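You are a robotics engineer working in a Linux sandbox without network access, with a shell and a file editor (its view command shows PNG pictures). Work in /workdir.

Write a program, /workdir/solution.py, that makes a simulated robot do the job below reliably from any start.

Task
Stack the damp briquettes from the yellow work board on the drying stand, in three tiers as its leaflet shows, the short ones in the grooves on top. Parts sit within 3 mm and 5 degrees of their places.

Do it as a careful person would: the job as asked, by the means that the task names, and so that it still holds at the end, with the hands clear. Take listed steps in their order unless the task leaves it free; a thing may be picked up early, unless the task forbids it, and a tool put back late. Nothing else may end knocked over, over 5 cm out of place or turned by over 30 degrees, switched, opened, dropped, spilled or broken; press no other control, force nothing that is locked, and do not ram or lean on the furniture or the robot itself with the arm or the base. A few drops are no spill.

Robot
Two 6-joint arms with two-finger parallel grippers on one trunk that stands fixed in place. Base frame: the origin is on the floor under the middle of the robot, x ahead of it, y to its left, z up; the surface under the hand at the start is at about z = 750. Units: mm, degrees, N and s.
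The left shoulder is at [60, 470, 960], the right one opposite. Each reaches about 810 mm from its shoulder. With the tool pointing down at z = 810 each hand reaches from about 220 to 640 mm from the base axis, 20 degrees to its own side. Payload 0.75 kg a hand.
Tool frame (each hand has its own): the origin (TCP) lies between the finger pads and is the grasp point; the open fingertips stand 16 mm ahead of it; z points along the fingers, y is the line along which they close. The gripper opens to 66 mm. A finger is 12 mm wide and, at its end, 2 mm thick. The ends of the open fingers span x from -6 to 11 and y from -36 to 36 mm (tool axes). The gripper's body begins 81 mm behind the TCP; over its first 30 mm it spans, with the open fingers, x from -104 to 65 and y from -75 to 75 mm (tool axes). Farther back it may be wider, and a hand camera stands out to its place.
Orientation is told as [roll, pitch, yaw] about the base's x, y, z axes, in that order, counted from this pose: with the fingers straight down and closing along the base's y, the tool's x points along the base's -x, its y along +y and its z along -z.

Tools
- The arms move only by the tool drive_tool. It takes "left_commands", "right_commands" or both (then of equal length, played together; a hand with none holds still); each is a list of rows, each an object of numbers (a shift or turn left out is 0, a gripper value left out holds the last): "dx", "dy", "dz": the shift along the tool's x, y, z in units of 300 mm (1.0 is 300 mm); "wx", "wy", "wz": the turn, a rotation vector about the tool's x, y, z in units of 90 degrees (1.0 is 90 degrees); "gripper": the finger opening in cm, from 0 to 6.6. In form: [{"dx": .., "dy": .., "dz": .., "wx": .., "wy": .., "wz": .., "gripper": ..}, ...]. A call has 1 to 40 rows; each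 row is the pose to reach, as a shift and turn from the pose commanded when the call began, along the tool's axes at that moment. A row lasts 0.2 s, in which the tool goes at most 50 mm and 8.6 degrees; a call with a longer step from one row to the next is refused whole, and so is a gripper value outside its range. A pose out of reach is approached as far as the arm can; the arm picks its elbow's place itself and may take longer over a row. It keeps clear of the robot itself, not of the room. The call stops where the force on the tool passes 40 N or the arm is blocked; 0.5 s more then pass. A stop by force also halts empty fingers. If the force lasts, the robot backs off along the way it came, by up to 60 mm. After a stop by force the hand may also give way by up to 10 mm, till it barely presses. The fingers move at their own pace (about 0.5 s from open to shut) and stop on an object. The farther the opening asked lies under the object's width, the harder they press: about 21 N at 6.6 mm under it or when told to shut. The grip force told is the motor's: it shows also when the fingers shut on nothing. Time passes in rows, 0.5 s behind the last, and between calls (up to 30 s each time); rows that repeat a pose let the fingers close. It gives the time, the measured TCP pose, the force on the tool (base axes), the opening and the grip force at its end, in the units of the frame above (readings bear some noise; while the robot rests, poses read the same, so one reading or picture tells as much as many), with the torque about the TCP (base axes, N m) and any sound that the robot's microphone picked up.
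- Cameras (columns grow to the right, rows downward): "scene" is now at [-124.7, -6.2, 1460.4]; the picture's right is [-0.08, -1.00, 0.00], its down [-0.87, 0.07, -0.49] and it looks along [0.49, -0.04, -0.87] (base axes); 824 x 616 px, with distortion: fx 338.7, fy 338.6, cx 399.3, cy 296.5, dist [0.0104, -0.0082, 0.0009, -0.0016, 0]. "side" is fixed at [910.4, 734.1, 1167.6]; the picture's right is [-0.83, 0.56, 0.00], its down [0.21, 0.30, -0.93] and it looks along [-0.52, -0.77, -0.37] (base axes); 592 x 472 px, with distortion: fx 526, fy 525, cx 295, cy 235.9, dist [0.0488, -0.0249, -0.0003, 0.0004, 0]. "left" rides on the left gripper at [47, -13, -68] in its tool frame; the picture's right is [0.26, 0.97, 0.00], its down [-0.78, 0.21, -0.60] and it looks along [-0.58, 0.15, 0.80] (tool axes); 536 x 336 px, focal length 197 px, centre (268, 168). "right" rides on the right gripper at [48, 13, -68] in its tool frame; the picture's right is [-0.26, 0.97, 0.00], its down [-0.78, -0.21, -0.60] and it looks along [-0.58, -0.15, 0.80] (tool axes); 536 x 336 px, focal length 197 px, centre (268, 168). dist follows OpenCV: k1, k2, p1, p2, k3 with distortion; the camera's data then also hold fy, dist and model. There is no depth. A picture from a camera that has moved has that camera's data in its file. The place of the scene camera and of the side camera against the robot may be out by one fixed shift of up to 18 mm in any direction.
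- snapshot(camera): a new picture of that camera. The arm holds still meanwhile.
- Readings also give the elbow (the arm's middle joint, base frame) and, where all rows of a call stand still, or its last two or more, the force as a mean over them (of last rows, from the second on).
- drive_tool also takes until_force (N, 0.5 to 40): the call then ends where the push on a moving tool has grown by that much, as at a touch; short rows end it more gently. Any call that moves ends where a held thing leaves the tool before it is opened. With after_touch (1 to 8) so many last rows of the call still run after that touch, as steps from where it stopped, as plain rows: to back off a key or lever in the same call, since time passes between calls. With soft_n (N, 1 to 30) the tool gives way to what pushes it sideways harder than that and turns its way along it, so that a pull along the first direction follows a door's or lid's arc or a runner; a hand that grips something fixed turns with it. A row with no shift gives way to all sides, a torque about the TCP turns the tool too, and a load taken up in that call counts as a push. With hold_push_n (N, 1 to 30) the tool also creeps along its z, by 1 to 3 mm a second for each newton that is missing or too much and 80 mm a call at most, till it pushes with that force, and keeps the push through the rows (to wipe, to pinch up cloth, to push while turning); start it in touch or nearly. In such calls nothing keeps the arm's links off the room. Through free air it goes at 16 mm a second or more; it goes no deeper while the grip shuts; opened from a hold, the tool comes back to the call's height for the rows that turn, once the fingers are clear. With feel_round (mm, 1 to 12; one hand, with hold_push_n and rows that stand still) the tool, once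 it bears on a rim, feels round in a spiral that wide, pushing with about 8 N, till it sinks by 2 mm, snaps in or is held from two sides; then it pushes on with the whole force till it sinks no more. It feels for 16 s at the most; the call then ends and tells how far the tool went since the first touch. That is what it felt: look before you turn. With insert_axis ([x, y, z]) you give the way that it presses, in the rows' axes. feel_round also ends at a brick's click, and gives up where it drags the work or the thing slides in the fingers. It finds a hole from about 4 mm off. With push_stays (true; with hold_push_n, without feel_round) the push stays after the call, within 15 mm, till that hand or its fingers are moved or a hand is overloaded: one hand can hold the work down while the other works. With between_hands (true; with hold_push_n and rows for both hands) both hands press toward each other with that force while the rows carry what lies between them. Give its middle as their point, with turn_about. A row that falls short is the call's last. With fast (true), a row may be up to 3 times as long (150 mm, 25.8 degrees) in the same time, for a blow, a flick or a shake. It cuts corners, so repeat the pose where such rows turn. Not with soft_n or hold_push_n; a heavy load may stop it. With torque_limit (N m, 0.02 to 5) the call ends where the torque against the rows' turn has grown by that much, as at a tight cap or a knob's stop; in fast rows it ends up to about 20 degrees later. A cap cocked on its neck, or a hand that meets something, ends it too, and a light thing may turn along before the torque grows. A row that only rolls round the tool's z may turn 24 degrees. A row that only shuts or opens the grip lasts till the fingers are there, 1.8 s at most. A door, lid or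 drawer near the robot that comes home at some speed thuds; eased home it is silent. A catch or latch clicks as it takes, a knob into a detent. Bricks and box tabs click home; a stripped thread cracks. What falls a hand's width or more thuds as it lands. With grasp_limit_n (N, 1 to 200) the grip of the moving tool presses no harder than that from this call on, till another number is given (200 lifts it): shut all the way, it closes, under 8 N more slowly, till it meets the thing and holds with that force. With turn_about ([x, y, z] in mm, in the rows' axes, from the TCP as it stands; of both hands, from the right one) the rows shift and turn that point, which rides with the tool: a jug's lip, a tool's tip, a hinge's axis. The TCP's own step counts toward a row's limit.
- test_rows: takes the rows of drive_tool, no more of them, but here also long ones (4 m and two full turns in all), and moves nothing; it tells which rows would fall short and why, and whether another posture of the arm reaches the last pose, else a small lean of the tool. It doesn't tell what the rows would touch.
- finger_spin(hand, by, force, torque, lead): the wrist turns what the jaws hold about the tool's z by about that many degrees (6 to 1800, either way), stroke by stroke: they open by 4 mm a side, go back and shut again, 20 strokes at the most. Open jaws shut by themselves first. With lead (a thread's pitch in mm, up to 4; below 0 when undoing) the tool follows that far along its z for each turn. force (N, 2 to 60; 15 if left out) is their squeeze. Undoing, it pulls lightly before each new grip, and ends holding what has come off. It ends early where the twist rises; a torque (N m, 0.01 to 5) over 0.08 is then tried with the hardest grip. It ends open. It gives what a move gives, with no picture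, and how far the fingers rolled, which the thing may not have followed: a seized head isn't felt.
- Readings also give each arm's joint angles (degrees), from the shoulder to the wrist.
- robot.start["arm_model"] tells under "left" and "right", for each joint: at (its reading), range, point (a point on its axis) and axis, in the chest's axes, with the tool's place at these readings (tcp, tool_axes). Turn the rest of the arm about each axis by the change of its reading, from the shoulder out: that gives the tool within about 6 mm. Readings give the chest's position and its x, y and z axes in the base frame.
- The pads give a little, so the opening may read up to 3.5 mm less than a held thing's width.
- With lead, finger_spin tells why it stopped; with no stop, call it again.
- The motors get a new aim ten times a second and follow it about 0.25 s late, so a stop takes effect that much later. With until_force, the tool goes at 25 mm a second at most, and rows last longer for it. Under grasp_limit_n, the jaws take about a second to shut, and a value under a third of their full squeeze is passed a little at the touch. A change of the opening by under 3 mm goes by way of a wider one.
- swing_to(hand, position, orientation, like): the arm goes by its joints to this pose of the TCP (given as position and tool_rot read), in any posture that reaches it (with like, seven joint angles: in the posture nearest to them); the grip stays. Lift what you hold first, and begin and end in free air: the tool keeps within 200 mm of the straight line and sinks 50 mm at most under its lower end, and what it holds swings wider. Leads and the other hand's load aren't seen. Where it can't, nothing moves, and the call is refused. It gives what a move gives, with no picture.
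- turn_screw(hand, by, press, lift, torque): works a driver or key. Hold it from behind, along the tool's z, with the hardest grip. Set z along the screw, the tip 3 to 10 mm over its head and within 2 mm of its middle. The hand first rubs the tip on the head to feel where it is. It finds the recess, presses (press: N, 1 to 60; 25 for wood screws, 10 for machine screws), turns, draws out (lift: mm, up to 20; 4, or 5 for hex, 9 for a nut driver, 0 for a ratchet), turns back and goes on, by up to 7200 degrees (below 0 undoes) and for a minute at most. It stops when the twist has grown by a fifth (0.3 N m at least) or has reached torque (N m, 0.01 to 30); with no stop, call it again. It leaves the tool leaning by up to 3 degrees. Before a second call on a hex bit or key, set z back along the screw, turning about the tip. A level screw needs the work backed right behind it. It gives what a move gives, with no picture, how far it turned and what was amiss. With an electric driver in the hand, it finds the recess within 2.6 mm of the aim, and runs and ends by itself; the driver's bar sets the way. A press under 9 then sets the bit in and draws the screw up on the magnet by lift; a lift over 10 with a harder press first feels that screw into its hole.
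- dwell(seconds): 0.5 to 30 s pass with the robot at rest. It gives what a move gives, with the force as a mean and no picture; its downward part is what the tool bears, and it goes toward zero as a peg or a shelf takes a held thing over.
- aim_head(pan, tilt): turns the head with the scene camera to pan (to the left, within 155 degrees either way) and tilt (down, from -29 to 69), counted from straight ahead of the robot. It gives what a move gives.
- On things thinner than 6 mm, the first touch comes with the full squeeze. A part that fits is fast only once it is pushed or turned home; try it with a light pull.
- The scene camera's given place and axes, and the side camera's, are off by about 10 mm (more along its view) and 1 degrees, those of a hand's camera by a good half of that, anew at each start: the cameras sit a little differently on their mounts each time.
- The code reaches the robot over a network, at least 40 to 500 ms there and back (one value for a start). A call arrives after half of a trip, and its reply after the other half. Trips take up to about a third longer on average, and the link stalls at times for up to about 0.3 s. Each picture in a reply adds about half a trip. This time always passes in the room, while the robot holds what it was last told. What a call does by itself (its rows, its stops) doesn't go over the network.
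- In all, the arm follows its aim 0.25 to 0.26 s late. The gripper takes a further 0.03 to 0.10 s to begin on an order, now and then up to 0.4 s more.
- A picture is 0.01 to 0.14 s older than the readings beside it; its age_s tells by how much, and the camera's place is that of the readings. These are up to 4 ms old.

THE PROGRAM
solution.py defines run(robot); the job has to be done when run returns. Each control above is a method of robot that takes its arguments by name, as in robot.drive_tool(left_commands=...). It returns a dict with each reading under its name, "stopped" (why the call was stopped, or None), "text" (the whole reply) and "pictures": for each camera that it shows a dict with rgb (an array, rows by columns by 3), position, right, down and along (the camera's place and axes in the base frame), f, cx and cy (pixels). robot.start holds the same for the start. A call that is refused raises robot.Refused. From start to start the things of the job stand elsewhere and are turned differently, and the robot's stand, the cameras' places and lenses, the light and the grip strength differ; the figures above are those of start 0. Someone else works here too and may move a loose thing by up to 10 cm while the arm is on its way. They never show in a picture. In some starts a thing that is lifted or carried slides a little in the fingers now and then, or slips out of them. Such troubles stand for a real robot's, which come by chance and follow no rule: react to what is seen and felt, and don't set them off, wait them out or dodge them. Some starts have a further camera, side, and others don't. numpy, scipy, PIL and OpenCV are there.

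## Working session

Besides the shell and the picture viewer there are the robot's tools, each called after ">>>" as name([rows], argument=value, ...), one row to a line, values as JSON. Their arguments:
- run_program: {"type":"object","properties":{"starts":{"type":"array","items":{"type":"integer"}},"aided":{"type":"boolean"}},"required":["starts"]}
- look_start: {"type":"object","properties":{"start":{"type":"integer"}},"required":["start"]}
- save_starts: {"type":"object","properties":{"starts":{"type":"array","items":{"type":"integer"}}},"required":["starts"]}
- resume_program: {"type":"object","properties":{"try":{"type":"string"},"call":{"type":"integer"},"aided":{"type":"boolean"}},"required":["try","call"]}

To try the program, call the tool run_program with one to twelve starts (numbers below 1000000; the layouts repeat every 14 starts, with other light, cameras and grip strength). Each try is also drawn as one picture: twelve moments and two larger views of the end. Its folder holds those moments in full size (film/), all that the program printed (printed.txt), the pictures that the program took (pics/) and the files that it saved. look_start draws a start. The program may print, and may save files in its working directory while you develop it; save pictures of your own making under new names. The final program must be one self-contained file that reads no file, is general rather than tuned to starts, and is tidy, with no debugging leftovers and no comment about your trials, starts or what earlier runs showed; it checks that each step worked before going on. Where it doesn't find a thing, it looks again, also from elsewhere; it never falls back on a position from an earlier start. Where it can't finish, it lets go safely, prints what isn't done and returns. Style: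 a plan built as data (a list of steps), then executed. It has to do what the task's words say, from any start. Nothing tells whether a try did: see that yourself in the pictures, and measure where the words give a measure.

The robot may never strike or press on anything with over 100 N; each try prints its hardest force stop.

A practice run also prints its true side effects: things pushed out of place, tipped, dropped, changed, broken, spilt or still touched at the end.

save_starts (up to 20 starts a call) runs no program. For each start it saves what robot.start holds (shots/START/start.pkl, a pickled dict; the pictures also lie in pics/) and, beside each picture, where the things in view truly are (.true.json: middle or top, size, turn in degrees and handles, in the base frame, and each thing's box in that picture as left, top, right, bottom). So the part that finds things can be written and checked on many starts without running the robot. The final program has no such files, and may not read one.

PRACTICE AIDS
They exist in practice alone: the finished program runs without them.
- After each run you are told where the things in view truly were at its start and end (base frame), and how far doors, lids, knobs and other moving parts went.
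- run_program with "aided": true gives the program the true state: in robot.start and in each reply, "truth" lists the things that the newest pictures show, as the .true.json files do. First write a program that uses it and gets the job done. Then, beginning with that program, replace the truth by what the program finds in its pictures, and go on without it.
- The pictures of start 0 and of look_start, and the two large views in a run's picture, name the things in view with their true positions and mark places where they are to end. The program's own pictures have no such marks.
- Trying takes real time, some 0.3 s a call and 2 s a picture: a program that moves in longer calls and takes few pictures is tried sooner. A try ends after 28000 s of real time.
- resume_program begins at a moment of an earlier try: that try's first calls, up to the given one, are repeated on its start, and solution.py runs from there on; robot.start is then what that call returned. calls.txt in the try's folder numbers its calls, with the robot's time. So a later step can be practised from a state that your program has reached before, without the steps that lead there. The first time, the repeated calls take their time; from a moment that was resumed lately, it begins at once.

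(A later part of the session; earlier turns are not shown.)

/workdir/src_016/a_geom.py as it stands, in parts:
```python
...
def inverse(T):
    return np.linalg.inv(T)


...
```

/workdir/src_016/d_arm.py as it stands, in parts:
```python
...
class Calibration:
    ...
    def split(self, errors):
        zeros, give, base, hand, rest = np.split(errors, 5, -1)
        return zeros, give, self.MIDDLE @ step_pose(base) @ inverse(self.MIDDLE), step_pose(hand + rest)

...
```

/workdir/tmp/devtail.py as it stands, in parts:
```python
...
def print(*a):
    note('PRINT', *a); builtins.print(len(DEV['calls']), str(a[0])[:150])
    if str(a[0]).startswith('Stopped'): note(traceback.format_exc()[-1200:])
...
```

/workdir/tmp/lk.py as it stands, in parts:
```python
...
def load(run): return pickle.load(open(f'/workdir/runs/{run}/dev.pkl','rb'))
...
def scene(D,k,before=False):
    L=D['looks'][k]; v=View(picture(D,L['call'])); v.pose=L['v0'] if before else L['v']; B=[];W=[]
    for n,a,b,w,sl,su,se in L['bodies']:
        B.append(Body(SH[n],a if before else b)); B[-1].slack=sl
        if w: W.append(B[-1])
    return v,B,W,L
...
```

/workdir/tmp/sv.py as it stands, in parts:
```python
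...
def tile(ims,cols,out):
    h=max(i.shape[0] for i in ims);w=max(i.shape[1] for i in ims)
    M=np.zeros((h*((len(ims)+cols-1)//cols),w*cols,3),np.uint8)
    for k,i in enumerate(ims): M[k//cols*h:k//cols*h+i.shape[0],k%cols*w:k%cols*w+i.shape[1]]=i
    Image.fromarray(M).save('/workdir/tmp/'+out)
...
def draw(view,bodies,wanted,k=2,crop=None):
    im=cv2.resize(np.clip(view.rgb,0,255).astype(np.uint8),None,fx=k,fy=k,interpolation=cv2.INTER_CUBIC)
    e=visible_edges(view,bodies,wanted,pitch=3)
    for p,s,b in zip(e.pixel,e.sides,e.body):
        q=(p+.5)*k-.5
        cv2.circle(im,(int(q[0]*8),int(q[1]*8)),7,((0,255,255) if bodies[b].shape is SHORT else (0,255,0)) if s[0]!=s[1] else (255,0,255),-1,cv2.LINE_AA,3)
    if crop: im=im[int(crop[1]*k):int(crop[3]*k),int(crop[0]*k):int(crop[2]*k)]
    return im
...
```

```bash
cd /workdir/tmp; export OMP_NUM_THREADS=1; python3 q17.py 016 | tail -20; python3 q18.py 016 | tail -20; cat devtail.py
```

```text
8 [ 1.3   0.12  0.12  0.    1.5  -0.01 54.5   6.55 -0.76  0.75 76.38]
7 [ 1.66  0.14  0.    0.    0.71  0.21 53.57  6.33 -0.06  0.14 78.43]
7 [ 1.93  0.14  0.    0.    1.   -0.   54.    6.4  -0.03  0.14 78.43]
7 [ 2.29  0.    0.    0.    0.43 -0.33 53.86  5.7   0.34  0.29 74.71]
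7 [ 2.66  0.    0.29  0.    1.29  0.16 54.    5.49  0.47  0.43 76.71]
0 [ 2.08  0.08  0.    0.    0.    0.03 53.83  6.14  0.13  0.25 76.92]
1 [ 1.92  0.17  0.17  0.    1.   -0.1  54.    6.14 -0.21  0.25 76.92]
2 [ 1.85  0.    0.08  0.    2.    0.08 54.17  6.03 -0.01  0.58 76.92]
[]
n 149 err -0.13154362416107385 0.6337368929131509 jump -0.06040268456375839 0.5080319696047131 final 0.7920031830334067 est 0.31489457991464215
0 -1 38 err -0.13 0.7 jump -0.05 0.39
0 1 13 err 0.24 0.73 jump -0.08 0.47
1 -1 94 err -0.19 0.58 jump -0.05 0.55
1 1 4 err 0.0 0.35 jump -0.25 0.43
45.5 -0.13 0.52 0.56
101.5 -0.1 0.65 0.47
157.5 -0.16 0.71 0.43
move std [0.43 0.55 0.68] [0.04 0.01 0.14] corr jump [np.float64(0.03), np.float64(0.0), np.float64(-0.03), np.float64(-0.04)]
post est err 0.516766996680346
[[ 82.   114.     1.    -1.     0.07   0.1   -1.     1.    -0.1    0.1    0.4    3.3    4.2    1.4    2.2    2.5   69.    45.5 ]]


# ================================================================ DEV
import pickle, time, traceback, builtins
DEV = dict(calls=[], log=[], looks=[], t0=time.process_time())
def note(*a): DEV['log'].append('%d %.0f ' % (len(DEV['calls']), DEV.get('clock', 0)) + ' '.join(str(x) for x in a))
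def print(*a):
    note('PRINT', *a); builtins.print(len(DEV['calls']), str(a[0])[:150])
    if str(a[0]).startswith('Stopped'): note(traceback.format_exc()[-1200:])
def f1(v, n=1): return ' '.join('%.*f' % (n, x) for x in np.ravel(v))
class Recorder:
    def __init__(s, robot): s.robot, s.start, s.Refused = robot, robot.start, robot.Refused
    def __getattr__(s, name):
        def call(**kw):
            t = time.time(); rep = getattr(s.robot, name)(**kw); DEV.setdefault('wall', []).append(time.time() - t)
            keep = {k: v for k, v in rep.items() if k != 'text' or rep.get('stopped')}
            DEV['calls'].append((name, kw, keep)); DEV['clock'] = rep.get('clock', DEV.get('clock', 0))
            if rep.get('stopped'): note('STOP', rep['stopped'], [f1(rep[h + k], 0) for h in ('left', 'right') for k in ('_position', '_wrist_force')])
            return rep
        return call
def wrap(cls, name, before=None, after=None):
    inner = getattr(cls, name)
    def outer(*a, **k):
        c = before(*a, **k) if before else None
        r = inner(*a, **k)
        if after: after(c, r, *a, **k)
        return r
    setattr(cls, name, outer)
def tag(b): return b.shape.name[:2].upper() if b.place is not None else b.shape.name[:2]
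_fit = fit
def fit(view, bodies, wanted, doubt=None, pivot=None, riders=(), spans=(14, 6, 4)):
    p0, v0, t = [b.pose for b in bodies], view.pose, time.process_time()
    r = _fit(view, bodies, wanted, doubt, pivot, riders, spans)
    DEV['looks'].append(dict(call=len(DEV['calls']), v0=v0, v=view.pose, doubt=doubt, pivot=pivot, spans=spans, riders=[bodies.index(b) for b in riders],
        bodies=[(b.shape.name if b.shape.name != 'finger' else 'finger%d' % (1 if b.shape is FINGERS[1] else -1), a, b.pose, b in wanted, b.slack, b.support, b.seen) for a, b in zip(p0, bodies)]))
    if doubt is not None or len(wanted) > 1: note('  fit#%d' % (len(DEV['looks']) - 1), 'step', f1(r[0]), '|', ' '.join('%s%s%.0f/%d' % ('*' if b in riders else '', tag(b), 100 * b.support, b.seen) for b in wanted if b.seen > 7), '%.1fs' % (time.process_time() - t))
    return r
def _dr(c, r, arm, path, *a, **k):
    note('    drive', arm.name[0], len(path), 'miss', f1(step_between(arm.calibration.forward(path[-1]), arm.tool)), 'dq', f1(path[-1] - c, 2), 'err', f1(arm.joints - path[-1], 2), 'F', f1(DEV['calls'][-1][2][arm.name + '_wrist_force'], 0))
wrap(Arm, 'drive', lambda arm, *a, **k: arm.joints, _dr)
wrap(Arm, 'grip', None, lambda c, r, arm, *a, **k: note('   grip', a, arm.width, DEV['calls'][-1][2][arm.name + '_finger_force']))
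def _hold(word):
    def f(job, h, *a):
        T = h.target.pose @ h.turn @ h.grip.pose
        note(word, h.arm.name, h.target.shape.name[:5], f1(h.target.at, 0), 'hd %.0f' % heading(h.target.pose), 'place' if h.target.place is not None else '', 'z', f1(T[:3, 2], 2), 'grip', f1(h.grip.pose[:3, 3]), 'q', f1(h.arm.calibration.solve(T), 0))
    return f
def _put(c, r, job, h, *a):
    S = job.world.stand.pose
    note('PLACED', ' ; '.join('%s %s' % (tag(p), f1((inverse(S) @ p.pose - p.place)[:3, 3]) + ' %.1fd' % misfit(p, S @ p.place)[2]) for p in job.world.parts if p.place is not None and p.place is h.target.place), 'lags', f1(h.arm.lags, 2))
wrap(Job, 'take', _hold('TAKE')); wrap(Job, 'put', _hold('PUT'), _put)
def _lk(c, r, job, arm, *a, **k):
    if arm.held is not None: note('   inhand', '%.0f/%.0f' % (100 * arm.held.support, arm.held.seen), 'at', f1(apply(inverse(job.world.stand.pose), arm.held.at)), '|', f1(arm.in_hand[:3, 3]), 'axis', f1(arm.in_hand[:3, 0], 3), 'up', f1(arm.in_hand[:3, 2], 2), 'w', arm.width)
wrap(Job, 'look', None, _lk)
wrap(Grain, 'has_moved', None, lambda c, r, *a: note('   grain moved') if r else None)
SHAPES = {s.name: s for s in (LONG, SHORT, RAIL, STAND, BOARD, TABLE, LEAFLET, BIN, PLATFORM)}
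ALL_PLACES = [p for s in PLAN for p in s.places]
def state_of(job):
    w = job.world
    body = lambda b: (b.shape.name, b.pose, next((i for i, p in enumerate(ALL_PLACES) if p is b.place), None), {k: v for k, v in vars(b).items() if k not in ('shape', 'pose', 'place')})
    return dict(eye=job.eye, fixed=[body(b) for b in (w.stand, w.board, w.table, w.platform)], clutter=[body(b) for b in w.clutter], parts=[body(b) for b in w.parts],
                arms=[dict(errors=a.calibration.errors, doubt=a.calibration.doubt, lags=a.lags.copy(), mount=a.mount, aim=a.aim, joints=a.joints, width=a.width, held=a.held is not None) for a in job.arms])
def restore(job, s):
    def body(n, T, i, extra):
        b = Body(SHAPES[n], np.array(T), None if i is None else ALL_PLACES[i]); return b
    w = job.world = World.__new__(World); job.eye = np.array(s['eye'])
    w.stand, w.board, w.table, w.platform = [body(*b) for b in s['fixed']]; w.clutter = [body(*b) for b in s['clutter']]; w.parts = [body(*b) for b in s['parts']]; w.mirages = []; w.last_seen = {s: [] for s in COUNTS}
    for a, d in zip(job.arms, s['arms']):
        a.calibration.errors, a.calibration.doubt, a.lags, a.mount, a.aim, a.joints, a.width = (np.array(d[k]) if k != 'width' else d[k] for k in ('errors', 'doubt', 'lags', 'mount', 'aim', 'joints', 'width'))
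def _sv(job):
    DEV.setdefault('states', {})[len(DEV['calls'])] = state_of(job); note('SCENE')
wrap(Job, 'scene_view', lambda job: _sv(job) if job.world else None)
wrap(Job, 'survey', None, lambda c, r, job: note('SURVEY', [len(job.world.loose(s)) for s in (LONG, SHORT, RAIL)], 'cpu %.0f' % (time.process_time() - DEV['t0'])))
wrap(Job, 'get_ready', lambda job: DEV.__setitem__('job', job))
_run = run
def run(robot):
    rec = Recorder(robot)
    try:
        HOOK(rec) if 'HOOK' in globals() else _run(rec)
    except Exception:
        print(traceback.format_exc()[-900:])
    finally:
        job = DEV.pop('job', None)
        if job and job.world: DEV['end'] = state_of(job)
        DEV['start'] = dict(rec.start)
        open('log.txt', 'w').write('\n'.join(DEV['log']) + '\n')
        for _, _, rep in DEV['calls']:
            for p in (rep.get('pictures') or {}).values():
                if isinstance(p['rgb'], np.ndarray): p['rgb'] = cv2.imencode('.png', p['rgb'])[1].tobytes()
        pickle.dump(DEV, open('dev.pkl', 'wb'))
```

```bash
cd /workdir/tmp; export OMP_NUM_THREADS=1; cat mk.py | head -30; grep -n "does not show" ../runs/016_start75/log.txt | cut -c1-60; grep -B1 "does not show" ../runs/016_start75/log.txt | grep fit | cut -c1-160; python3 mk.py 2 1.6 016_start75:278 016_start75:287 016_start75:273 016_start75:299
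```

```text
# usage: mk.py cols scale RUN:fit ...   (-n before, rN raw)
from lk import *
cache={}; ims=[]; K=float(sys.argv[2])
for spec in sys.argv[3:]:
    run,a=spec.split(':'); D=cache.get(run) or cache.setdefault(run,load(run))
    raw=a.startswith('r'); a=a.lstrip('r'); v,B,W,L=scene(D,abs(int(a)),a.startswith('-'))
    hand=v.rgb.shape[1]<600; k=K if hand else K*536/380; crop=None if hand else (245,150,625,388)
    im=draw(v,B,[b for b in B if (b in W or B.index(b) in L['riders'] or b.shape.name=='finger') and not raw or b.shape.name=='board'],k,crop)
    im=np.ascontiguousarray(im); cv2.putText(im,'%s %s call %d'%(run[4:],a,L['call']),(5,18),0,0.55,(255,255,255),2); ims.append(im)
tile(ims,int(sys.argv[1]),'m1.png')
566:432 752 PRINT middle groove: the right hand's picture do
578:439 767 PRINT middle groove: the right hand's picture do
626:472 821 PRINT outer grooves: the right hand's picture do
638:480 838 PRINT outer grooves: the right hand's picture do
648:486 852 PRINT outer grooves: the right hand's picture do
660:494 870 PRINT outer grooves: the right hand's picture do
670:500 887 PRINT outer grooves: the right hand's picture do
682:508 906 PRINT outer grooves: the right hand's picture do
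692:514 924 PRINT outer grooves: the right hand's picture do
432 752   fit#279 step 0.0 0.1 -0.0 -0.0 -0.0 -0.0 | st97/50 bo14/63 sh100/69 0.1s
439 767   fit#288 step -0.2 -0.0 0.1 0.0 -0.0 -0.0 | bo41/63 sh99/70 0.1s
472 821   fit#307 step -0.7 0.1 0.2 -0.0 -0.1 0.0 | bo17/66 sh97/58 0.1s
480 838   fit#316 step 0.0 -0.0 -0.1 0.0 0.0 -0.0 | bo12/57 sh100/70 0.1s
486 852   fit#320 step -0.7 -0.1 -0.2 -0.0 -0.1 0.0 | bo17/65 sh98/61 0.1s
494 870   fit#329 step 0.2 -0.1 -0.1 -0.0 0.1 0.0 | st97/55 bo14/63 sh100/70 0.1s
500 887   fit#333 step -0.8 0.0 -0.1 -0.0 -0.1 0.0 | bo17/65 sh98/57 0.0s
508 906   fit#342 step -0.0 -0.0 -0.1 0.0 0.0 -0.0 | bo12/57 sh100/70 0.0s
514 924   fit#346 step -0.0 -0.5 -0.1 0.0 0.0 -0.0 | bo28/40 sh100/62 0.1s
```

View /workdir/tmp/m1.png

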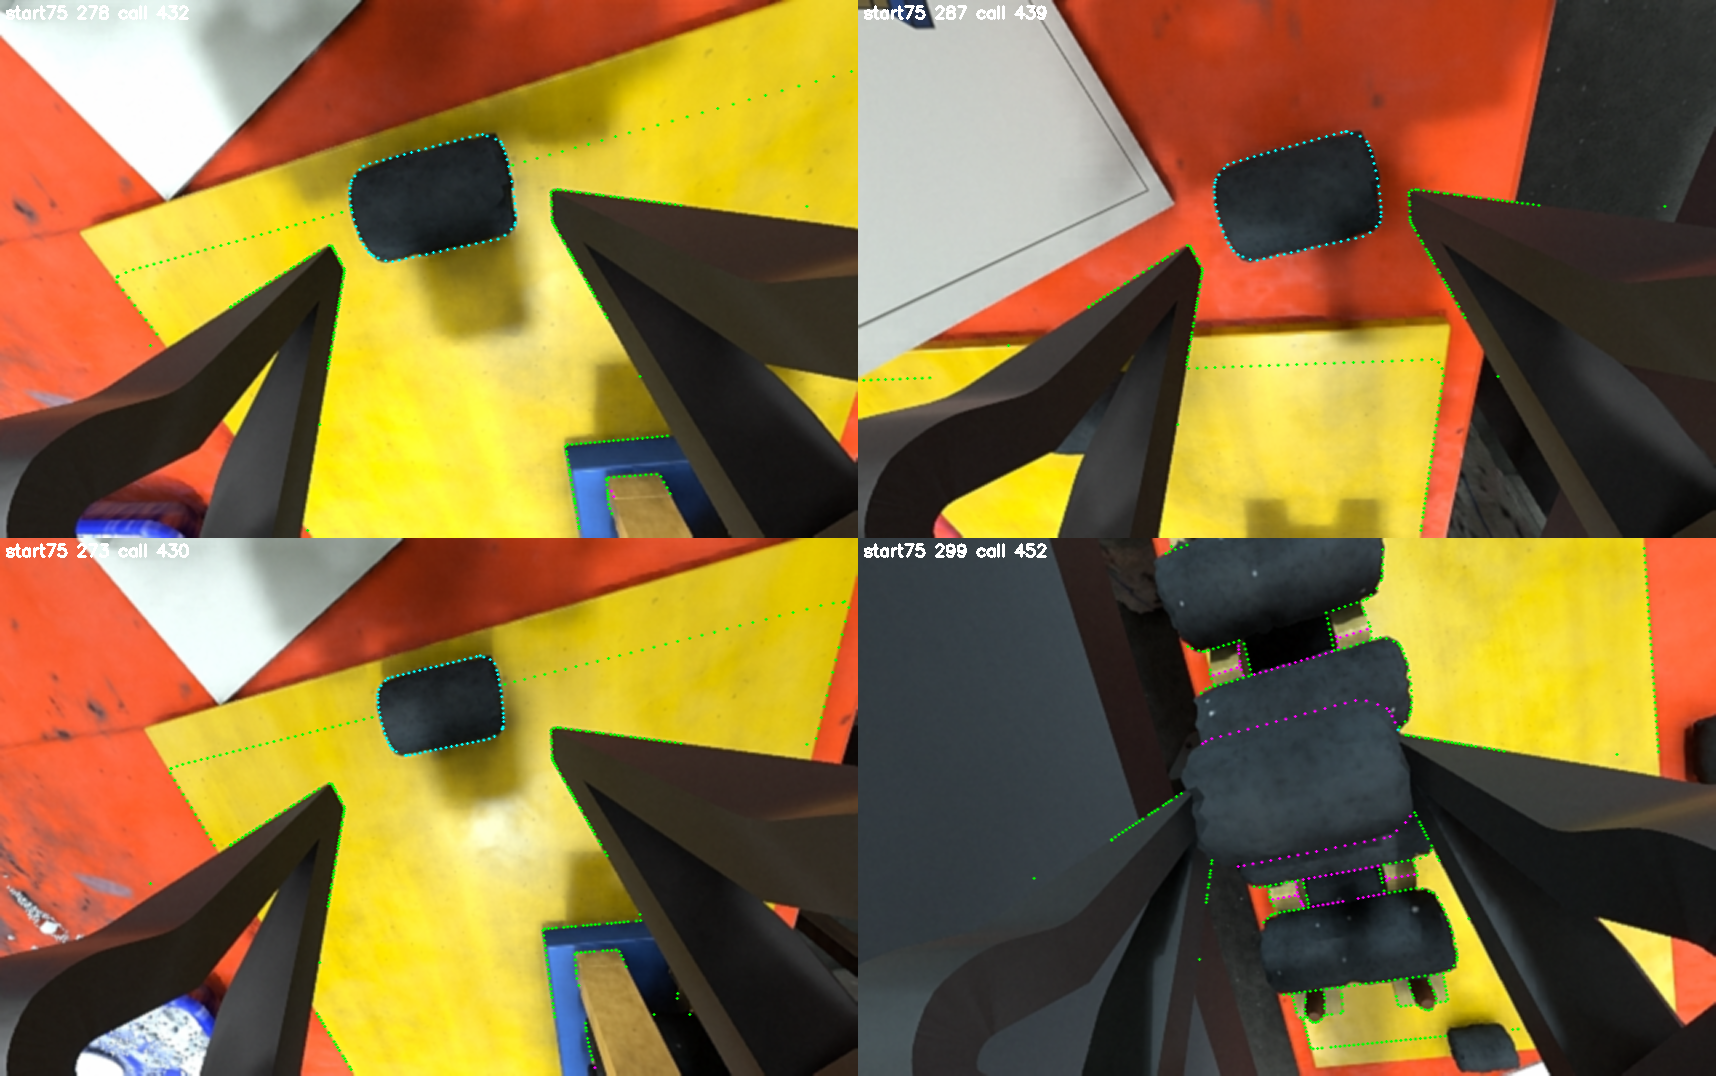

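```bash
cd /workdir; cat src/e_world.py; cat src/b_shapes.py
```

```text
# ---------------------------------------------------------------- what lies where

COUNTS = {LONG: 12, SHORT: 3, RAIL: 4}
ON_FEET = np.eye(4)
ON_SIDE = pose((0, -35, 13), turn(X, -90))       # a rail that lies on its side, in the frame of its footprint
FLAT = np.array([5, 5, 0.01, 0.01, 0.01, 3])     # slack of a thing that can only slide about
SEARCHED_MARGIN = 190                            # parts are looked for up to this far off the board


def upright(body):
    """Whether a part rests the way it is to be stacked."""
    return body.pose[2, 2] > 0.9 if body.shape is RAIL else abs(body.pose[2, 0]) < 0.5


class World:
    """The fixtures and the parts, as far as they have been seen."""

    def __init__(self, view):
        yellow, orange = view.likeness(YELLOW), view.likeness(ORANGE)
        board = find_one(view, np.maximum(yellow, 0) - np.maximum(orange, 0), BOARD, BOARD_TOP,
                         range(-90, 90, 10), near=np.array([450, 0]), within=400)
        if board is None or board.fill < 0.15:
            raise Trouble("the work board is not in view")
        self.board, self.platform = Body(BOARD, board.pose), Body(PLATFORM, pose())
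        self.table, self.stand = Body(TABLE, self.find_table(view)), Body(STAND, self.find_stand(view))
        self.clutter, self.parts = [], []
        self.last_seen = {shape: [] for shape in COUNTS}     # where parts were before they went missing
        self.mirages = []                                    # where a closer look showed nothing
        self.level(view, (24, 10, 5), 2.5)
        self.clutter = self.find_clutter(view)
        self.survey(view)
        self.level(view, (5, 4), 1)

    @property
    def bodies(self):
        return [self.stand, self.board, self.table, self.platform] + self.clutter + self.parts

    def loose(self, shape=None):
        return [p for p in self.parts if p.place is None and shape in (None, p.shape)]

    def missing(self, shape):
        return COUNTS[shape] - sum(p.shape is shape for p in self.parts)

    def forget(self, part):
        self.parts.remove(part)
        self.last_seen[part.shape].append(part.at)

    def find_table(self, view):
        """The middle of the table's near edge, or of where the table begins to show."""
        edges = self.board.pose @ pose([(-BOARD_HALF[0] - x, 0, TABLE_TOP - BOARD_TOP) for x in range(0, 200, 4)])
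        lines = view.project(apply(edges, np.outer(range(-300, 301, 20), Y)))
        bare = (view.sample(view.likeness(ORANGE), lines) > 0).mean(1) > 0.15
        return edges[np.flatnonzero(bare).max(initial=0)]

    def find_stand(self, view):
        image = np.maximum(view.likeness(BLUE), 0) - np.maximum(view.likeness(YELLOW), 0)
        stand = find_one(view, image, STAND, BOARD_TOP, range(-180, 0, 10), near=self.board.at, within=250)
        if stand is None or stand.fill < 0.1:
            raise Trouble("the drying stand is not in view")
        return stand.pose

    def level(self, view, spans, scale):
        """Set the camera's height and tilt by the board and what stands on it."""
        self.board.slack = self.stand.slack = FLAT * scale
        self.give_slack(self.parts)
        fit(view, self.bodies, [self.stand, self.board] + self.parts, np.diag([0, 0, 6, 0.6, 0.6, 0]) ** 2 * scale ** 2,
            pose(self.board.at), spans=spans)
        self.board.slack = self.stand.slack = None
        self.table.pose = self.find_table(view)

    def find_clutter(self, view):
        """The leaflet, and a bin at each end of the board where there is no bare table."""
        clutter, orange = [], view.likeness(ORANGE)
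        for side in (-1, 1):
            strip = apply(self.board.pose, [(x, side * (BOARD_HALF[1] + y), -9) for x in range(-150, 151, 30)
                                            for y in (40, 70, 100)])
            if (view.sample(orange, view.project(strip)[None]) > 0).mean() < 0.1:
                clutter.append(Body(BIN, self.board.pose @ pose((0, side * (BOARD_HALF[1] + 160), TABLE_TOP - BOARD_TOP))))
        white = view.likeness(WHITE)
        white[:] = np.maximum(white, 0) - np.maximum(orange, 0) * 2
        leaflet = find_one(view, white, LEAFLET, TABLE_TOP, range(-60, 61, 10), near=self.board.at, within=900)
        return clutter + ([Body(LEAFLET, leaflet.pose)] if leaflet is not None and leaflet.fill > 0.4 else [])

    def over_board(self, points, margin=0.0):
        return (np.abs(apply(inverse(self.board.pose), points)[..., :2]) < BOARD_HALF + margin).all(-1)

    def resting(self, shape, spot, angle, stance=ON_FEET):
        """The pose of a part that rests on the board, on the table or across the board's edge."""
        along = np.array([-PEG_AT, PEG_AT]) if shape is RAIL else np.linspace(-1, 1, 9) * shape.corners[:, 0].max()
        level = pose((*spot[:2], 0), turn(Z, angle))
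        ground = np.where(self.over_board(apply(level, np.outer(along, X))), BOARD_TOP, TABLE_TOP)
        slopes = np.linspace(-0.25, 0.25, 51)
        heights = (ground - np.outer(slopes, along)).max(1) + np.abs(slopes)
        k = heights.argmin()
        lean = pose((0, 0, heights[k] + (0 if shape is RAIL else RADIUS)), turn(Y, -np.degrees(slopes[k])))
        return level @ lean @ stance

    def give_slack(self, parts):
        """Loose parts may slide; at the board's edge they may also lean."""
        for part in parts:
            corners = apply(part.pose, part.shape.hull.corners)
            at_edge = self.over_board(corners, 6).any() and not self.over_board(corners).all()
            rise, lean = (2.5, 4) if at_edge or self.on_stand(part) else (0.4, 0.4)
            part.pivot = pose()
            if part.place is not None:
                part.slack = np.array([0.7, 0.7, 0.7, 0.5, 0.3, 0.3] if part.shape is RAIL else [2, 2, 0.5, 0.01, 0.5, 2])
            elif part.shape is not RAIL:
                part.slack = np.array([4, 4, rise, 0.01, lean, 4])
            elif upright(part):
                part.slack = np.array([4, 4, rise, lean, lean / 4, 2])
            else:
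                part.slack = np.array([4, rise, 4, lean + 2, 2, lean / 4])
        return parts

    def unexplained(self, view, material, others):
        """Where the picture shows this material, other than on things that are known."""
        image = view.likeness(material)
        for body in others:
            if body.shape not in (BOARD, TABLE):
                blank(view, image, body)
        return image

    def spots(self, view, image, height, pitch):
        """Points of a grid over the work area round which the image marks something."""
        far = BOARD_HALF + SEARCHED_MARGIN
        grid = np.mgrid[-far[0]:far[0]:pitch, -far[1]:far[1]:pitch].reshape(2, -1).T
        grid = apply(self.board.pose, np.c_[grid, np.full(len(grid), height)])
        pixels = view.project(grid[:, None] + np.mgrid[-4:5, -4:5, 0:1].reshape(3, -1).T * pitch / 8)
        solid = cv2.erode((image > 0).astype(np.float32), None)
        return grid[(view.sample(solid, pixels) * view.shows(pixels)).sum(1) > 2]

    def settled(self, view, find, stance):
        """A found part, moved along the line of sight to where it can rest."""
        middle = find.shape.corners.mean(0)
        pixel = view.project(apply(find.pose, middle))[None]
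        above = apply(stance, middle)[2] + (0 if find.shape is RAIL else RADIUS)
        spot = view.onto(pixel, BOARD_TOP + above)[0]
        if not self.over_board(spot):
            spot = view.onto(pixel, TABLE_TOP + above)[0]
        spot -= turn(Z, heading(find.pose)) @ apply(stance, middle)
        return Body(find.shape, self.resting(find.shape, spot, heading(find.pose), stance))

    def on_stand(self, part):
        """Whether a part lies on the stand or on the stack, in its place or not."""
        return (np.abs(apply(inverse(self.stand.pose), part.at)[:2]) < STAND.corners[:, :2].max(0)).all()

    def in_work_area(self, points):
        beyond = np.maximum(np.abs(apply(inverse(self.board.pose), points)[..., :2]) - BOARD_HALF, 0)
        return (np.linalg.norm(beyond, axis=-1) < SEARCHED_MARGIN) & (apply(inverse(self.table.pose), points)[..., 0] > 0)

    def has_room(self, part):
        """Whether a part would not stick deep in something that is known."""
        others = [b for b in self.bodies if b is not part and b.shape not in (BOARD, TABLE, LEAFLET)]
        return (gaps(apply(part.pose, part.shape.probes), others) < -4).mean() < 0.08

    def admit(self, view, finds, stances, covers):
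        """Fit new finds to the picture's edges, each in the stance that suits it best, and keep those that match."""
        new = [self.settled(view, find, stances[0]) for find in finds]
        if new:
            fit(view, self.bodies + covers + new, self.give_slack(new), spans=(10, 5, 4))
        for part, find in zip(new, finds):
            if len(stances) > 1:
                twins = [self.settled(view, find, stance) for stance in stances]
                choose(view, self.bodies + covers, part, self.give_slack(twins))
                part.twins = [twin.pose for twin in twins]
            doubted = any(size(part.at - spot) < 20 for spot in self.mirages)
            clear = part.support > (0.62 if part.shape is RAIL else 0.75) and part.seen > (40 if doubted else 8)
            if clear and self.in_work_area(part.at) and self.has_room(part):
                self.parts.append(part)

    def discover(self, view, shapes, material, headings, stances, covers):
        """Add the parts of these shapes that the picture shows and that are not yet known."""
        image = self.unexplained(view, material, self.bodies + covers)
        guesses = [(shape, self.resting(shape, spot, angle, stances[0]))
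                   for spot in self.spots(view, image, RADIUS, 70) for shape in shapes for angle in headings]
        self.admit(view, search(view, image, guesses, 40, 0.45), stances, covers)

    def discover_standing_rails(self, view, covers):
        """Add a rail between each two pegs, dark reddish spots on wood, that have wood between them."""
        wood = self.unexplained(view, WOOD, self.bodies + covers)
        width = int(22 * view.f[0] / size(view.pose[:3, 3] - self.stand.at)) | 1
        green, disc = view.rgb[..., 1], cv2.getStructuringElement(cv2.MORPH_ELLIPSE, (width, width))
        dip = cv2.GaussianBlur(cv2.morphologyEx(green, cv2.MORPH_CLOSE, disc) - green, (0, 0), width / 8)
        marked = (dip == cv2.dilate(dip, disc)) & (dip > 0.3 * green) & (tint_of(view.rgb)[..., 0] > 0.07)
        marked &= cv2.blur(np.maximum(wood, 0), (width, width)) > 0.15
        pegs = view.onto(np.argwhere(marked)[:, ::-1], BOARD_TOP + TIER + 5)
        templates = []
        for a, b in itertools.combinations(pegs[self.in_work_area(pegs)], 2):
            if abs(size(b - a) - 2 * PEG_AT) < 12:
                angle = np.degrees(np.arctan2(b[1] - a[1], b[0] - a[0]))
                templates.append(Template(view, RAIL, pose((a + b) / 2 - (TIER + 5) * Z, turn(Z, angle)), 3))
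        finds = []
        while templates and len(finds) <= self.missing(RAIL):
            find = max((t.best(wood) for t in templates), key=lambda f: f.score)
            if find.fill < 0.1:
                break
            finds.append(find)
            blank(view, wood, find, grow=0)
            templates = [t for t in templates if np.abs(apply(inverse(find.pose), t.pose[:3, 3])[:2] / (200, 22)).max() > 1]
        self.admit(view, finds, [ON_FEET], covers)

    def survey(self, view, covers=(), held=()):
        """Follow the loose parts, forget those that are gone, and add those that are new."""
        loose, covers = [p for p in self.loose() if not self.on_stand(p) and p not in held], list(covers)
        if loose:
            fit(view, self.bodies + covers, self.give_slack(loose), spans=(6, 4))
        for part in loose:
            if part.support < 0.45 and part.seen > 8:
                self.forget(part)
        self.add_new(view, covers)

    def add_new(self, view, covers):
        if self.missing(RAIL) > 0:
            self.discover_standing_rails(view, covers)
        if self.missing(RAIL) > 0:
            self.discover(view, [RAIL], WOOD, range(-180, 180, 6), [ON_SIDE, ON_FEET], covers)
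        self.discover(view, [LONG, SHORT], COAL, range(-90, 90, 12), [ON_FEET], covers)


# ---------------------------------------------------------------- the things of the job (mm)
# A part's x axis runs along its length. A briquette's origin is its middle, a rail's is level with its feet.

TABLE_TOP, BOARD_TOP = 750.0, 759.0     # these two heights define the program's world frame
BOARD_HALF = np.array([174.5, 329.5])
RADIUS, NOTCH_PITCH, RAIL_GAP, FIRST_TIER, TIER, PEG_AT = 17.5, 54.0, 56.0, 28.0, 56.0, 121.0


def rail_solids(y, foot, under, top):
    """Two legs with pegs, and between them a beam with teeth."""
    solids = [box((-108, y - 7, under), (108, y + 7, top), WOOD)]
    teeth = [((x - 18.8, 0), (x + 18.8, 0), (x, 13.8)) for x in (-NOTCH_PITCH, 0, NOTCH_PITCH)]
    for end in (-1, 1):
        x = end * PEG_AT
        solids += [box((x - 13, y - 13, foot), (x + 13, y + 13, top), WOOD),
                   lathe([(0, 5.3), (11.6, 5.3), (14.9, 3.1)], PEG, pose((x, y, top)), 12)]
        teeth.append(((end * 89, 0), (end * 104.4, 0), (end * 104.4, 10.9)))
    return solids + [Solid([[(x, y + face, top + z) for x, z in tooth] for face in (-7, 7)], WOOD) for tooth in teeth]


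def briquette(name, half):
    profile = [(-half, 15), (5.1 - half, 18.2), (half - 5.1, 18.2), (half, 15)]
    return Shape(name, [lathe(profile, COAL, turned(Y, 90), 20)])


def finger(side):
    """A finger in the tool's axes, with its pad at y = 0. Only its first piece is exact."""
    def ring(z, back, front, inner, outer):
        return [(front, side * inner, z), (back, side * inner, z), (back, side * outer, z), (front, side * outer, z)]

    tip, waist = ring(16, -1.1, 8.7, -0.1, 1.4), ring(-14, -12.2, 14.8, 3, 14.3)
    knee, root = ring(-38, -23, 22, 6, 30), ring(-81, -42, 22, 11, 62)
    return Shape("finger", [Solid([tip, waist], FINGER, spacing=1), Solid([waist, knee], FINGER, spacing=1e3),
                            Solid([knee, root], FINGER, spacing=1e3)])


LONG, SHORT = briquette("long briquette", 41.4), briquette("short briquette", 25.8)
RAIL = Shape("rail", rail_solids(0, 0, 45, TIER))
STAND = Shape("stand", [box((-139, -57, 0), (139, 57, 17), BLUE)]
              + rail_solids(-RAIL_GAP / 2, 17, 17, FIRST_TIER) + rail_solids(RAIL_GAP / 2, 17, 17, FIRST_TIER))
BOARD = Shape("board", [box((*-BOARD_HALF, TABLE_TOP - BOARD_TOP), (*BOARD_HALF, 0), YELLOW, spacing=5)])
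TABLE = Shape("table", [box((0, -900, -300), (1000, 900, 0), ORANGE, spacing=1e4)])
LEAFLET = Shape("leaflet", [box((0, -214, 0), (191, 214, 4), NOTHING, spacing=1e4),
                            Solid([[(0, y, 0), (25, y, 0), (158, y, 268), (151, y, 268)] for y in (-214, 214)],
                                  NOTHING, spacing=1e4)])
BIN = Shape("bin", [box((-220, -160, 0), (240, 160, 100), NOTHING, spacing=1e4)])
PLATFORM = Shape("robot's platform", [box((-400, -700, 700), (170, 700, 850), NOTHING, spacing=1e4)])
FINGERS = {side: finger(side) for side in (-1, 1)}
```

```bash
cd /workdir/tmp; export OMP_NUM_THREADS=1; cat lk.py; cat > q20.py <<'E'
from lk import *
import glob
for r in sorted(glob.glob('../runs/%s*'%sys.argv[1])):
    run=r.split('/')[-1]; D=load(run); out=[]
    for i,L in enumerate(D['looks']):
        b=[x for x in L['bodies'] if x[0]=='board']; s=[x for x in L['bodies'] if x[0]=='stand']
        if b and s: out.append((i,*(inverse(s[0][2])@b[0][2])[:3,3], np.degrees(np.arctan2(*(inverse(s[0][2])@b[0][2])[1::-1,0]))))
    out=np.array(out)
    print(run, ' | '.join('%d: %.1f %.1f %.1f %.1f'%tuple(o) for o in out[[0,3,8,20,len(out)//2,-1]]))
E
python3 q20.py 016;  python3 q20.py 015
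```

```text
# usage: lk.py RUN cols fit# fit# ...   (negative: before the fit)
import sys
from sv import *
SH={s.name:s for s in (LONG,SHORT,RAIL,STAND,BOARD,TABLE,LEAFLET,BIN,PLATFORM)}; SH['finger1']=FINGERS[1]; SH['finger-1']=FINGERS[-1]
def load(run): return pickle.load(open(f'/workdir/runs/{run}/dev.pkl','rb'))
def picture(D,call):
    while D['calls'][call-1][0]!='snapshot': call-=1
    p=dict(list(D['calls'][call-1][2]['pictures'].values())[0]); p['rgb']=cv2.imdecode(np.frombuffer(p['rgb'],np.uint8),cv2.IMREAD_COLOR); return p
def scene(D,k,before=False):
    L=D['looks'][k]; v=View(picture(D,L['call'])); v.pose=L['v0'] if before else L['v']; B=[];W=[]
    for n,a,b,w,sl,su,se in L['bodies']:
        B.append(Body(SH[n],a if before else b)); B[-1].slack=sl
        if w: W.append(B[-1])
    return v,B,W,L
if __name__=='__main__':
    D=load(sys.argv[1]); ims=[]
    for a in sys.argv[3:]:
        raw=a.startswith('r'); a=a.lstrip('r')
        v,B,W,L=scene(D,abs(int(a)),a.startswith('-'))
        k=2 if v.rgb.shape[1]<600 else 2.5
        crop=None if v.rgb.shape[1]<600 else (230,140,680,400)
        if raw:
            im=cv2.resize(np.clip(v.rgb,0,255).astype(np.uint8),None,fx=k,fy=k,interpolation=cv2.INTER_CUBIC)
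            if crop: im=im[int(crop[1]*k):int(crop[3]*k),int(crop[0]*k):int(crop[2]*k)]
        else: im=draw(v,B,[b for b in B if b in W or b.shape.name=='finger'],k,crop)
        im=np.ascontiguousarray(im); cv2.putText(im,'%s call %d'%(a,L['call']),(5,22),0,0.7,(255,255,0),2); ims.append(im)
    tile(ims,int(sys.argv[2]),'m1.png')
016_start70 0: 2.2 94.6 0.0 90.0 | 3: 2.7 95.0 0.0 90.1 | 13: 2.5 94.9 0.0 90.1 | 25: 2.4 95.0 0.0 90.1 | 192: 1.4 95.9 0.0 90.0 | 379: 1.4 94.7 0.0 89.8
016_start71 0: 3.7 98.5 -0.0 89.8 | 3: 4.3 98.7 -0.0 89.8 | 12: 4.2 95.3 -0.0 90.2 | 24: 4.2 94.9 -0.0 89.8 | 242: 1.9 95.5 -0.0 89.9 | 479: 1.2 95.3 -0.0 90.0
016_start73 0: 1.6 98.1 -0.0 90.0 | 3: 2.2 98.3 -0.0 90.0 | 12: 2.0 95.1 -0.0 90.2 | 24: 2.0 95.5 -0.0 90.1 | 184: 0.7 96.0 -0.0 90.0 | 364: 0.3 95.5 -0.0 89.9
016_start74 0: 1.7 99.6 -0.0 89.9 | 3: 2.2 99.7 -0.0 89.9 | 12: 2.2 95.6 -0.0 90.1 | 24: 2.2 95.5 -0.0 90.0 | 272: 0.3 95.5 -0.0 89.9 | 540: 0.3 96.0 -0.0 89.9
016_start75 0: -25.3 97.7 -0.0 90.0 | 3: -25.9 98.0 -0.0 90.0 | 12: -25.9 95.9 -0.0 90.1 | 24: -25.9 95.6 -0.0 90.1 | 203: -26.0 95.4 -0.0 89.9 | 402: -26.0 95.1 -0.0 89.9
016_start77 0: 1.8 97.7 -0.0 89.9 | 3: 2.3 97.9 -0.0 89.9 | 12: 2.0 95.5 -0.0 90.1 | 24: 2.0 95.2 -0.0 90.0 | 191: 0.4 95.7 -0.0 89.9 | 378: 0.4 95.4 -0.0 89.9
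016_start78 0: 2.0 98.0 -0.0 89.9 | 3: 2.5 98.1 -0.0 89.9 | 12: 2.3 96.0 -0.0 90.0 | 24: 2.3 95.9 -0.0 90.1 | 175: -0.0 96.1 -0.0 90.1 | 346: 1.2 95.3 -0.0 89.9
016_start79 0: -0.9 98.5 -0.0 89.9 | 3: -0.4 98.6 -0.0 89.9 | 12: -0.4 95.9 -0.0 90.1 | 24: -0.7 95.4 -0.0 90.2 | 161: -0.8 96.3 -0.0 90.0 | 318: -1.0 95.8 -0.0 90.0
016_start80 0: 1.9 98.0 -0.0 90.0 | 3: 2.3 98.2 -0.0 90.0 | 12: 2.2 95.4 -0.0 90.2 | 24: 2.2 95.5 -0.0 90.1 | 163: 0.2 95.7 -0.0 89.8 | 321: 1.1 95.4 -0.0 90.0
016_start81 0: 0.6 97.5 -0.0 90.1 | 3: 1.3 97.9 -0.0 90.0 | 12: 1.1 95.4 -0.0 90.1 | 24: 1.1 95.4 -0.0 90.0 | 212: -0.2 96.1 -0.0 89.8 | 419: -0.3 95.3 -0.0 89.9
016_start82 0: 1.6 98.4 -0.0 89.8 | 3: 2.3 98.5 -0.0 89.8 | 12: 2.1 95.6 -0.0 90.1 | 24: 2.1 94.8 -0.0 89.8 | 242: 0.3 95.5 -0.0 89.8 | 479: 1.1 95.2 -0.0 90.0
016_start83 0: -0.2 98.1 -0.0 90.0 | 3: -0.2 98.1 -0.0 90.0 | 10: 0.4 96.0 -0.0 90.1 | 24: 0.4 95.5 -0.0 90.0 | 192: -0.9 96.1 -0.0 89.9 | 379: -0.7 95.7 -0.0 90.0
015_start56 0: 0.4 98.2 -0.0 89.9 | 3: 1.5 98.3 -0.0 89.9 | 12: 1.3 95.6 -0.0 90.1 | 24: 1.3 95.6 -0.0 90.0 | 234: 0.8 94.8 -0.0 90.1 | 463: 1.3 94.9 -0.0 89.9
015_start57 0: 2.7 97.9 -0.0 90.2 | 3: 3.6 98.3 -0.0 90.1 | 12: 3.4 95.2 -0.0 90.2 | 24: 3.3 95.3 -0.0 90.0 | 208: 1.0 95.4 -0.0 89.8 | 412: 1.0 95.2 -0.0 89.9
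015_start58 0: -0.3 98.4 -0.0 90.0 | 3: -0.1 98.6 -0.0 90.0 | 12: -0.3 95.3 -0.0 90.1 | 24: -0.3 95.4 -0.0 90.1 | 195: -0.5 95.8 -0.0 90.0 | 385: 0.6 95.2 -0.0 89.9
015_start59 0: 1.7 98.2 -0.0 90.1 | 3: 2.3 98.4 -0.0 90.0 | 12: 2.1 95.3 -0.0 90.2 | 24: 2.1 95.4 -0.0 90.0 | 165: 0.5 95.8 -0.0 89.8 | 326: 0.6 95.3 -0.0 90.0
015_start60 0: 4.8 97.5 -0.0 89.8 | 3: 5.7 98.0 -0.0 89.9 | 12: 5.7 95.4 -0.0 90.2 | 24: 5.7 95.6 -0.0 90.0 | 241: 1.3 95.9 -0.0 90.1 | 477: 1.3 95.5 -0.0 89.9
015_start61 0: 1.0 98.1 -0.0 89.9 | 3: 1.4 98.2 -0.0 89.9 | 12: 1.3 95.6 -0.0 90.1 | 24: 1.3 95.5 -0.0 90.0 | 168: -0.5 96.0 -0.0 90.0 | 331: 1.0 95.2 -0.0 90.0
015_start62 0: 1.6 98.1 -0.0 90.0 | 3: 1.6 98.1 -0.0 90.0 | 10: 2.1 96.2 -0.0 89.8 | 24: 2.1 94.9 -0.0 90.0 | 178: 0.6 94.5 -0.0 89.9 | 351: 0.6 95.5 -0.0 90.1
015_start63 0: 2.8 97.3 -0.0 89.8 | 3: 3.0 97.7 -0.0 89.9 | 12: 2.6 95.3 -0.0 90.2 | 24: 2.6 95.4 -0.0 90.1 | 173: 1.0 95.6 -0.0 89.7 | 341: 1.4 95.3 -0.0 89.9
015_start66 0: 0.6 98.3 -0.0 89.8 | 3: 1.1 98.5 -0.0 89.9 | 12: 1.0 95.5 -0.0 90.2 | 24: 1.0 95.6 -0.0 90.0 | 167: -0.4 95.6 -0.0 89.8 | 329: 0.6 95.2 -0.0 89.9
015_start67 0: 2.8 97.8 -0.0 89.9 | 3: 3.1 98.0 -0.0 90.0 | 12: 2.8 95.4 -0.0 90.1 | 24: 2.8 95.6 -0.0 90.0 | 179: 0.9 95.8 -0.0 89.8 | 354: 0.6 95.7 -0.0 89.9
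015_start68 0: 0.4 98.6 -0.0 89.9 | 3: 0.9 98.7 -0.0 89.9 | 12: 0.8 95.7 -0.0 90.0 | 24: 0.8 95.6 -0.0 90.0 | 220: -0.1 95.7 -0.0 90.0 | 436: 0.6 95.0 -0.0 90.1
015_start69 0: 0.2 98.2 -0.0 89.9 | 3: 0.2 98.2 -0.0 89.9 | 10: 0.5 96.0 -0.0 90.0 | 24: 0.6 95.6 -0.0 90.0 | 167: -0.8 96.2 -0.0 90.0 | 330: -0.1 95.6 -0.0 89.9
```

```bash
cd /workdir/tmp; export OMP_NUM_THREADS=1; cat sv.py | head -50; cat ../src/c2_search.py; cat > v1.py <<'E'
from lk import *
D=load('016_start75'); ims=[]
for b in (True,False):
    v,B,W,L=scene(D,0,b); ims.append(draw(v,B,W,1.8,(150,100,700,420)))
tile(ims,2,'m1.png')
E
python3 v1.py
```

```text
import pickle, time, json
from PIL import Image
for m in ('a_geom','b_shapes','c_view','c2_search','d_arm','e_world','f_plan'): exec(open(f'/workdir/src/{m}.py').read())
np.set_printoptions(linewidth=200,suppress=True,precision=2)
def survey_pic(st):
    if st in (2,4,7,8,13):
        return [r for t,r,c in pickle.load(open(f'/workdir/runs/005_start{st}/log.pkl','rb')) if t.startswith('snap scene')][0]['pictures']['scene']
    return [r for t,h,c,r in pickle.load(open(f'/workdir/runs/006_start{st}/log.pkl','rb'))[1] if t=='survey'][0]['pictures']['scene']
def tile(ims,cols,out):
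    h=max(i.shape[0] for i in ims);w=max(i.shape[1] for i in ims)
    M=np.zeros((h*((len(ims)+cols-1)//cols),w*cols,3),np.uint8)
    for k,i in enumerate(ims): M[k//cols*h:k//cols*h+i.shape[0],k%cols*w:k%cols*w+i.shape[1]]=i
    Image.fromarray(M).save('/workdir/tmp/'+out)
def truth(st):
    T={}
    for c in ['scene','left','right','side']:
        for t in json.load(open(f'/workdir/shots/{st}/pics/000_{c}.true.json'))['things']: T[(t['name'],tuple(t['centre']))]=t
    r0=min(k[1] for k in T if 'rail' in k[0])
    return (r0[0]-104,r0[1]),[(n,np.array(c),t['yaw']) for (n,c),t in sorted(T.items())]
def draw(view,bodies,wanted,k=2,crop=None):
    im=cv2.resize(np.clip(view.rgb,0,255).astype(np.uint8),None,fx=k,fy=k,interpolation=cv2.INTER_CUBIC)
    e=visible_edges(view,bodies,wanted,pitch=3)
    for p,s,b in zip(e.pixel,e.sides,e.body):
        q=(p+.5)*k-.5
        cv2.circle(im,(int(q[0]*8),int(q[1]*8)),7,((0,255,255) if bodies[b].shape is SHORT else (0,255,0)) if s[0]!=s[1] else (255,0,255),-1,cv2.LINE_AA,3)
    if crop: im=im[int(crop[1]*k):int(crop[3]*k),int(crop[0]*k):int(crop[2]*k)]
    return im
def true_bodies(st):
    (sx,sy),T=truth(st)
    B=[Body(STAND,pose((sx,sy,759),turn(Z,-90))),Body(BOARD,pose((sx+95,sy,759))),Body(TABLE,pose((sx-160,sy,750)))]
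    for n,c,yaw in T:
        if 'rail' in n:
            if c[2]>770: B.append(Body(RAIL,pose(c-(0,0,35),turn(Z,yaw))))
            else: B.append(Body(RAIL,pose(c,turn(Z,yaw))@pose(axes=turn(X,-90))@pose((0,0,-35))))
        else: B.append(Body(LONG,pose(c+(0,0,.5),turn(Z,yaw))))
    return B


# ---------------------------------------------------------------- searching a picture for shapes

Find = namedtuple("Find", "score fill crowd shape pose")


def window(image, low, shape):
    """A part of an image, filled up with zeros where it sticks out."""
    move = np.float32([[1, 0, -low[0]], [0, 1, -low[1]]])
    return cv2.warpAffine(image, move, (int(shape[1]), int(shape[0])), flags=cv2.INTER_NEAREST)


def blank(view, image, body, grow=1):
    """Count the pixels of a body as unknown."""
    patch, low = view.outline(body.shape, body.pose)
    image[window(cv2.dilate(patch, None, iterations=grow), -low, image.shape) > 0] = 0


class Template:
    """The outline of a shape at a pose, to be slid over the picture by up to reach mm."""

    def __init__(self, view, shape, place, reach):
        self.view, self.shape, self.pose = view, shape, place
        self.middle = apply(place, shape.corners.mean(0))
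        steps = view.project(self.middle + np.array([0 * X, X, Y]))
        steps = steps[1:] - steps[0]
        self.slide = np.ceil(reach * np.abs(steps).max(0)).astype(int).clip(1, 150)
        self.pixel_area = (size(self.middle - view.pose[:3, 3]) / view.f[0]) ** 2
        inside, self.low = view.outline(shape, place)
        self.inside = inside.astype(np.float32)
        self.rim = cv2.dilate(self.inside, None, iterations=2) - self.inside

    def best(self, image):
        height, width = self.inside.shape
        area = window(image, self.low - self.slide, (height, width) + 2 * self.slide[::-1])
        _, score, _, (column, row) = cv2.minMaxLoc(cv2.matchTemplate(area, self.inside - self.rim, cv2.TM_CCORR))
        under = area[row:row + height, column:column + width]
        fill, crowd = ((under * part).sum() / (part.sum() + 1) for part in (self.inside, self.rim))
        pixel = self.view.project(self.middle) + (column, row) - self.slide
        moved = self.view.onto(pixel[None], self.middle[2])[0] - self.middle
        return Find(score * self.pixel_area, fill, crowd, self.shape, shifted(self.pose, moved))


def search(view, image, guesses, reach, least_fill):
    """Explain what the image marks by shapes near the guesses (shape, pose), the best match first."""
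    templates = [Template(view, shape, place, reach) for shape, place in guesses]
    found, before = [], -1
    while templates and len(found) > before:
        before, scores = len(found), np.array([t.best(image).score for t in templates])
        while scores.max() > 0:
            k = scores.argmax()
            find = templates[k].best(image)
            if find.score < scores[k] - 1e-3:
                scores[k] = find.score
            elif find.fill < least_fill or find.crowd > 0:
                scores[k] = 0
            else:
                found.append(Template(view, find.shape, find.pose, 8).best(image))
                blank(view, image, found[-1])
    return found


def blob_middles(view, image, height):
    """The middles of the patches that the image marks, at that height, the largest first."""
    marked = cv2.morphologyEx((image > 0).astype(np.uint8), cv2.MORPH_CLOSE, np.ones((9, 9), np.uint8))
    _, _, stats, middles = cv2.connectedComponentsWithStats(cv2.erode(marked, None))
    order = 1 + np.argsort(-stats[1:, cv2.CC_STAT_AREA])
    return view.onto(middles[order], height)


def find_one(view, image, shape, height, headings, near, within):
    """The best match of a large flat-standing shape to one of the largest marked patches near a point."""
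    finds, lift = [], shape.corners.mean(0)
    for middle in [m for m in blob_middles(view, image, height + lift[2]) if size(m[:2] - near[:2]) < within][:3]:
        places = [pose(middle - turn(Z, a) @ lift, turn(Z, a)) for a in headings]
        find = max((Template(view, shape, p, 60).best(image) for p in places), key=lambda f: f.score)
        for spread in (6, 2):
            places = [find.pose @ turned(Z, a) for a in np.linspace(-spread, spread, 5)]
            find = max((Template(view, shape, p, 20).best(image) for p in places), key=lambda f: f.score)
        finds.append(find)
    return max(finds, key=lambda f: f.score, default=None)


class Grain:
    """The mottled surface of a held briquette. It stays put in the hand's pictures unless the briquette slides."""

    REACH = 14

    def __init__(self, view, part, fingers):
        patch, low = view.outline(part.shape, part.pose)
        mask = cv2.erode(patch, np.ones((15, 15), np.uint8)).astype(np.float32)
        mask = window(mask, -low, view.rgb.shape)
        for body in fingers:
            blank(view, mask, body, grow=6)
        self.low, self.mask = low, window(mask, low, patch.shape)
        self.pattern = window(self.of(view), low, patch.shape)

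    @staticmethod
    def of(view):
        light = np.log(view.rgb.sum(-1) + 30)
        return (cv2.GaussianBlur(light, (0, 0), 1) - cv2.GaussianBlur(light, (0, 0), 3)).clip(-0.04, 0.04)

    def has_moved(self, view):
        area = window(self.of(view), self.low - self.REACH, np.add(self.mask.shape, 2 * self.REACH))
        match = np.nan_to_num(cv2.matchTemplate(area, self.pattern, cv2.TM_CCORR_NORMED, mask=self.mask))
        return size(np.subtract(cv2.minMaxLoc(match)[3], self.REACH)) > 2.5
```

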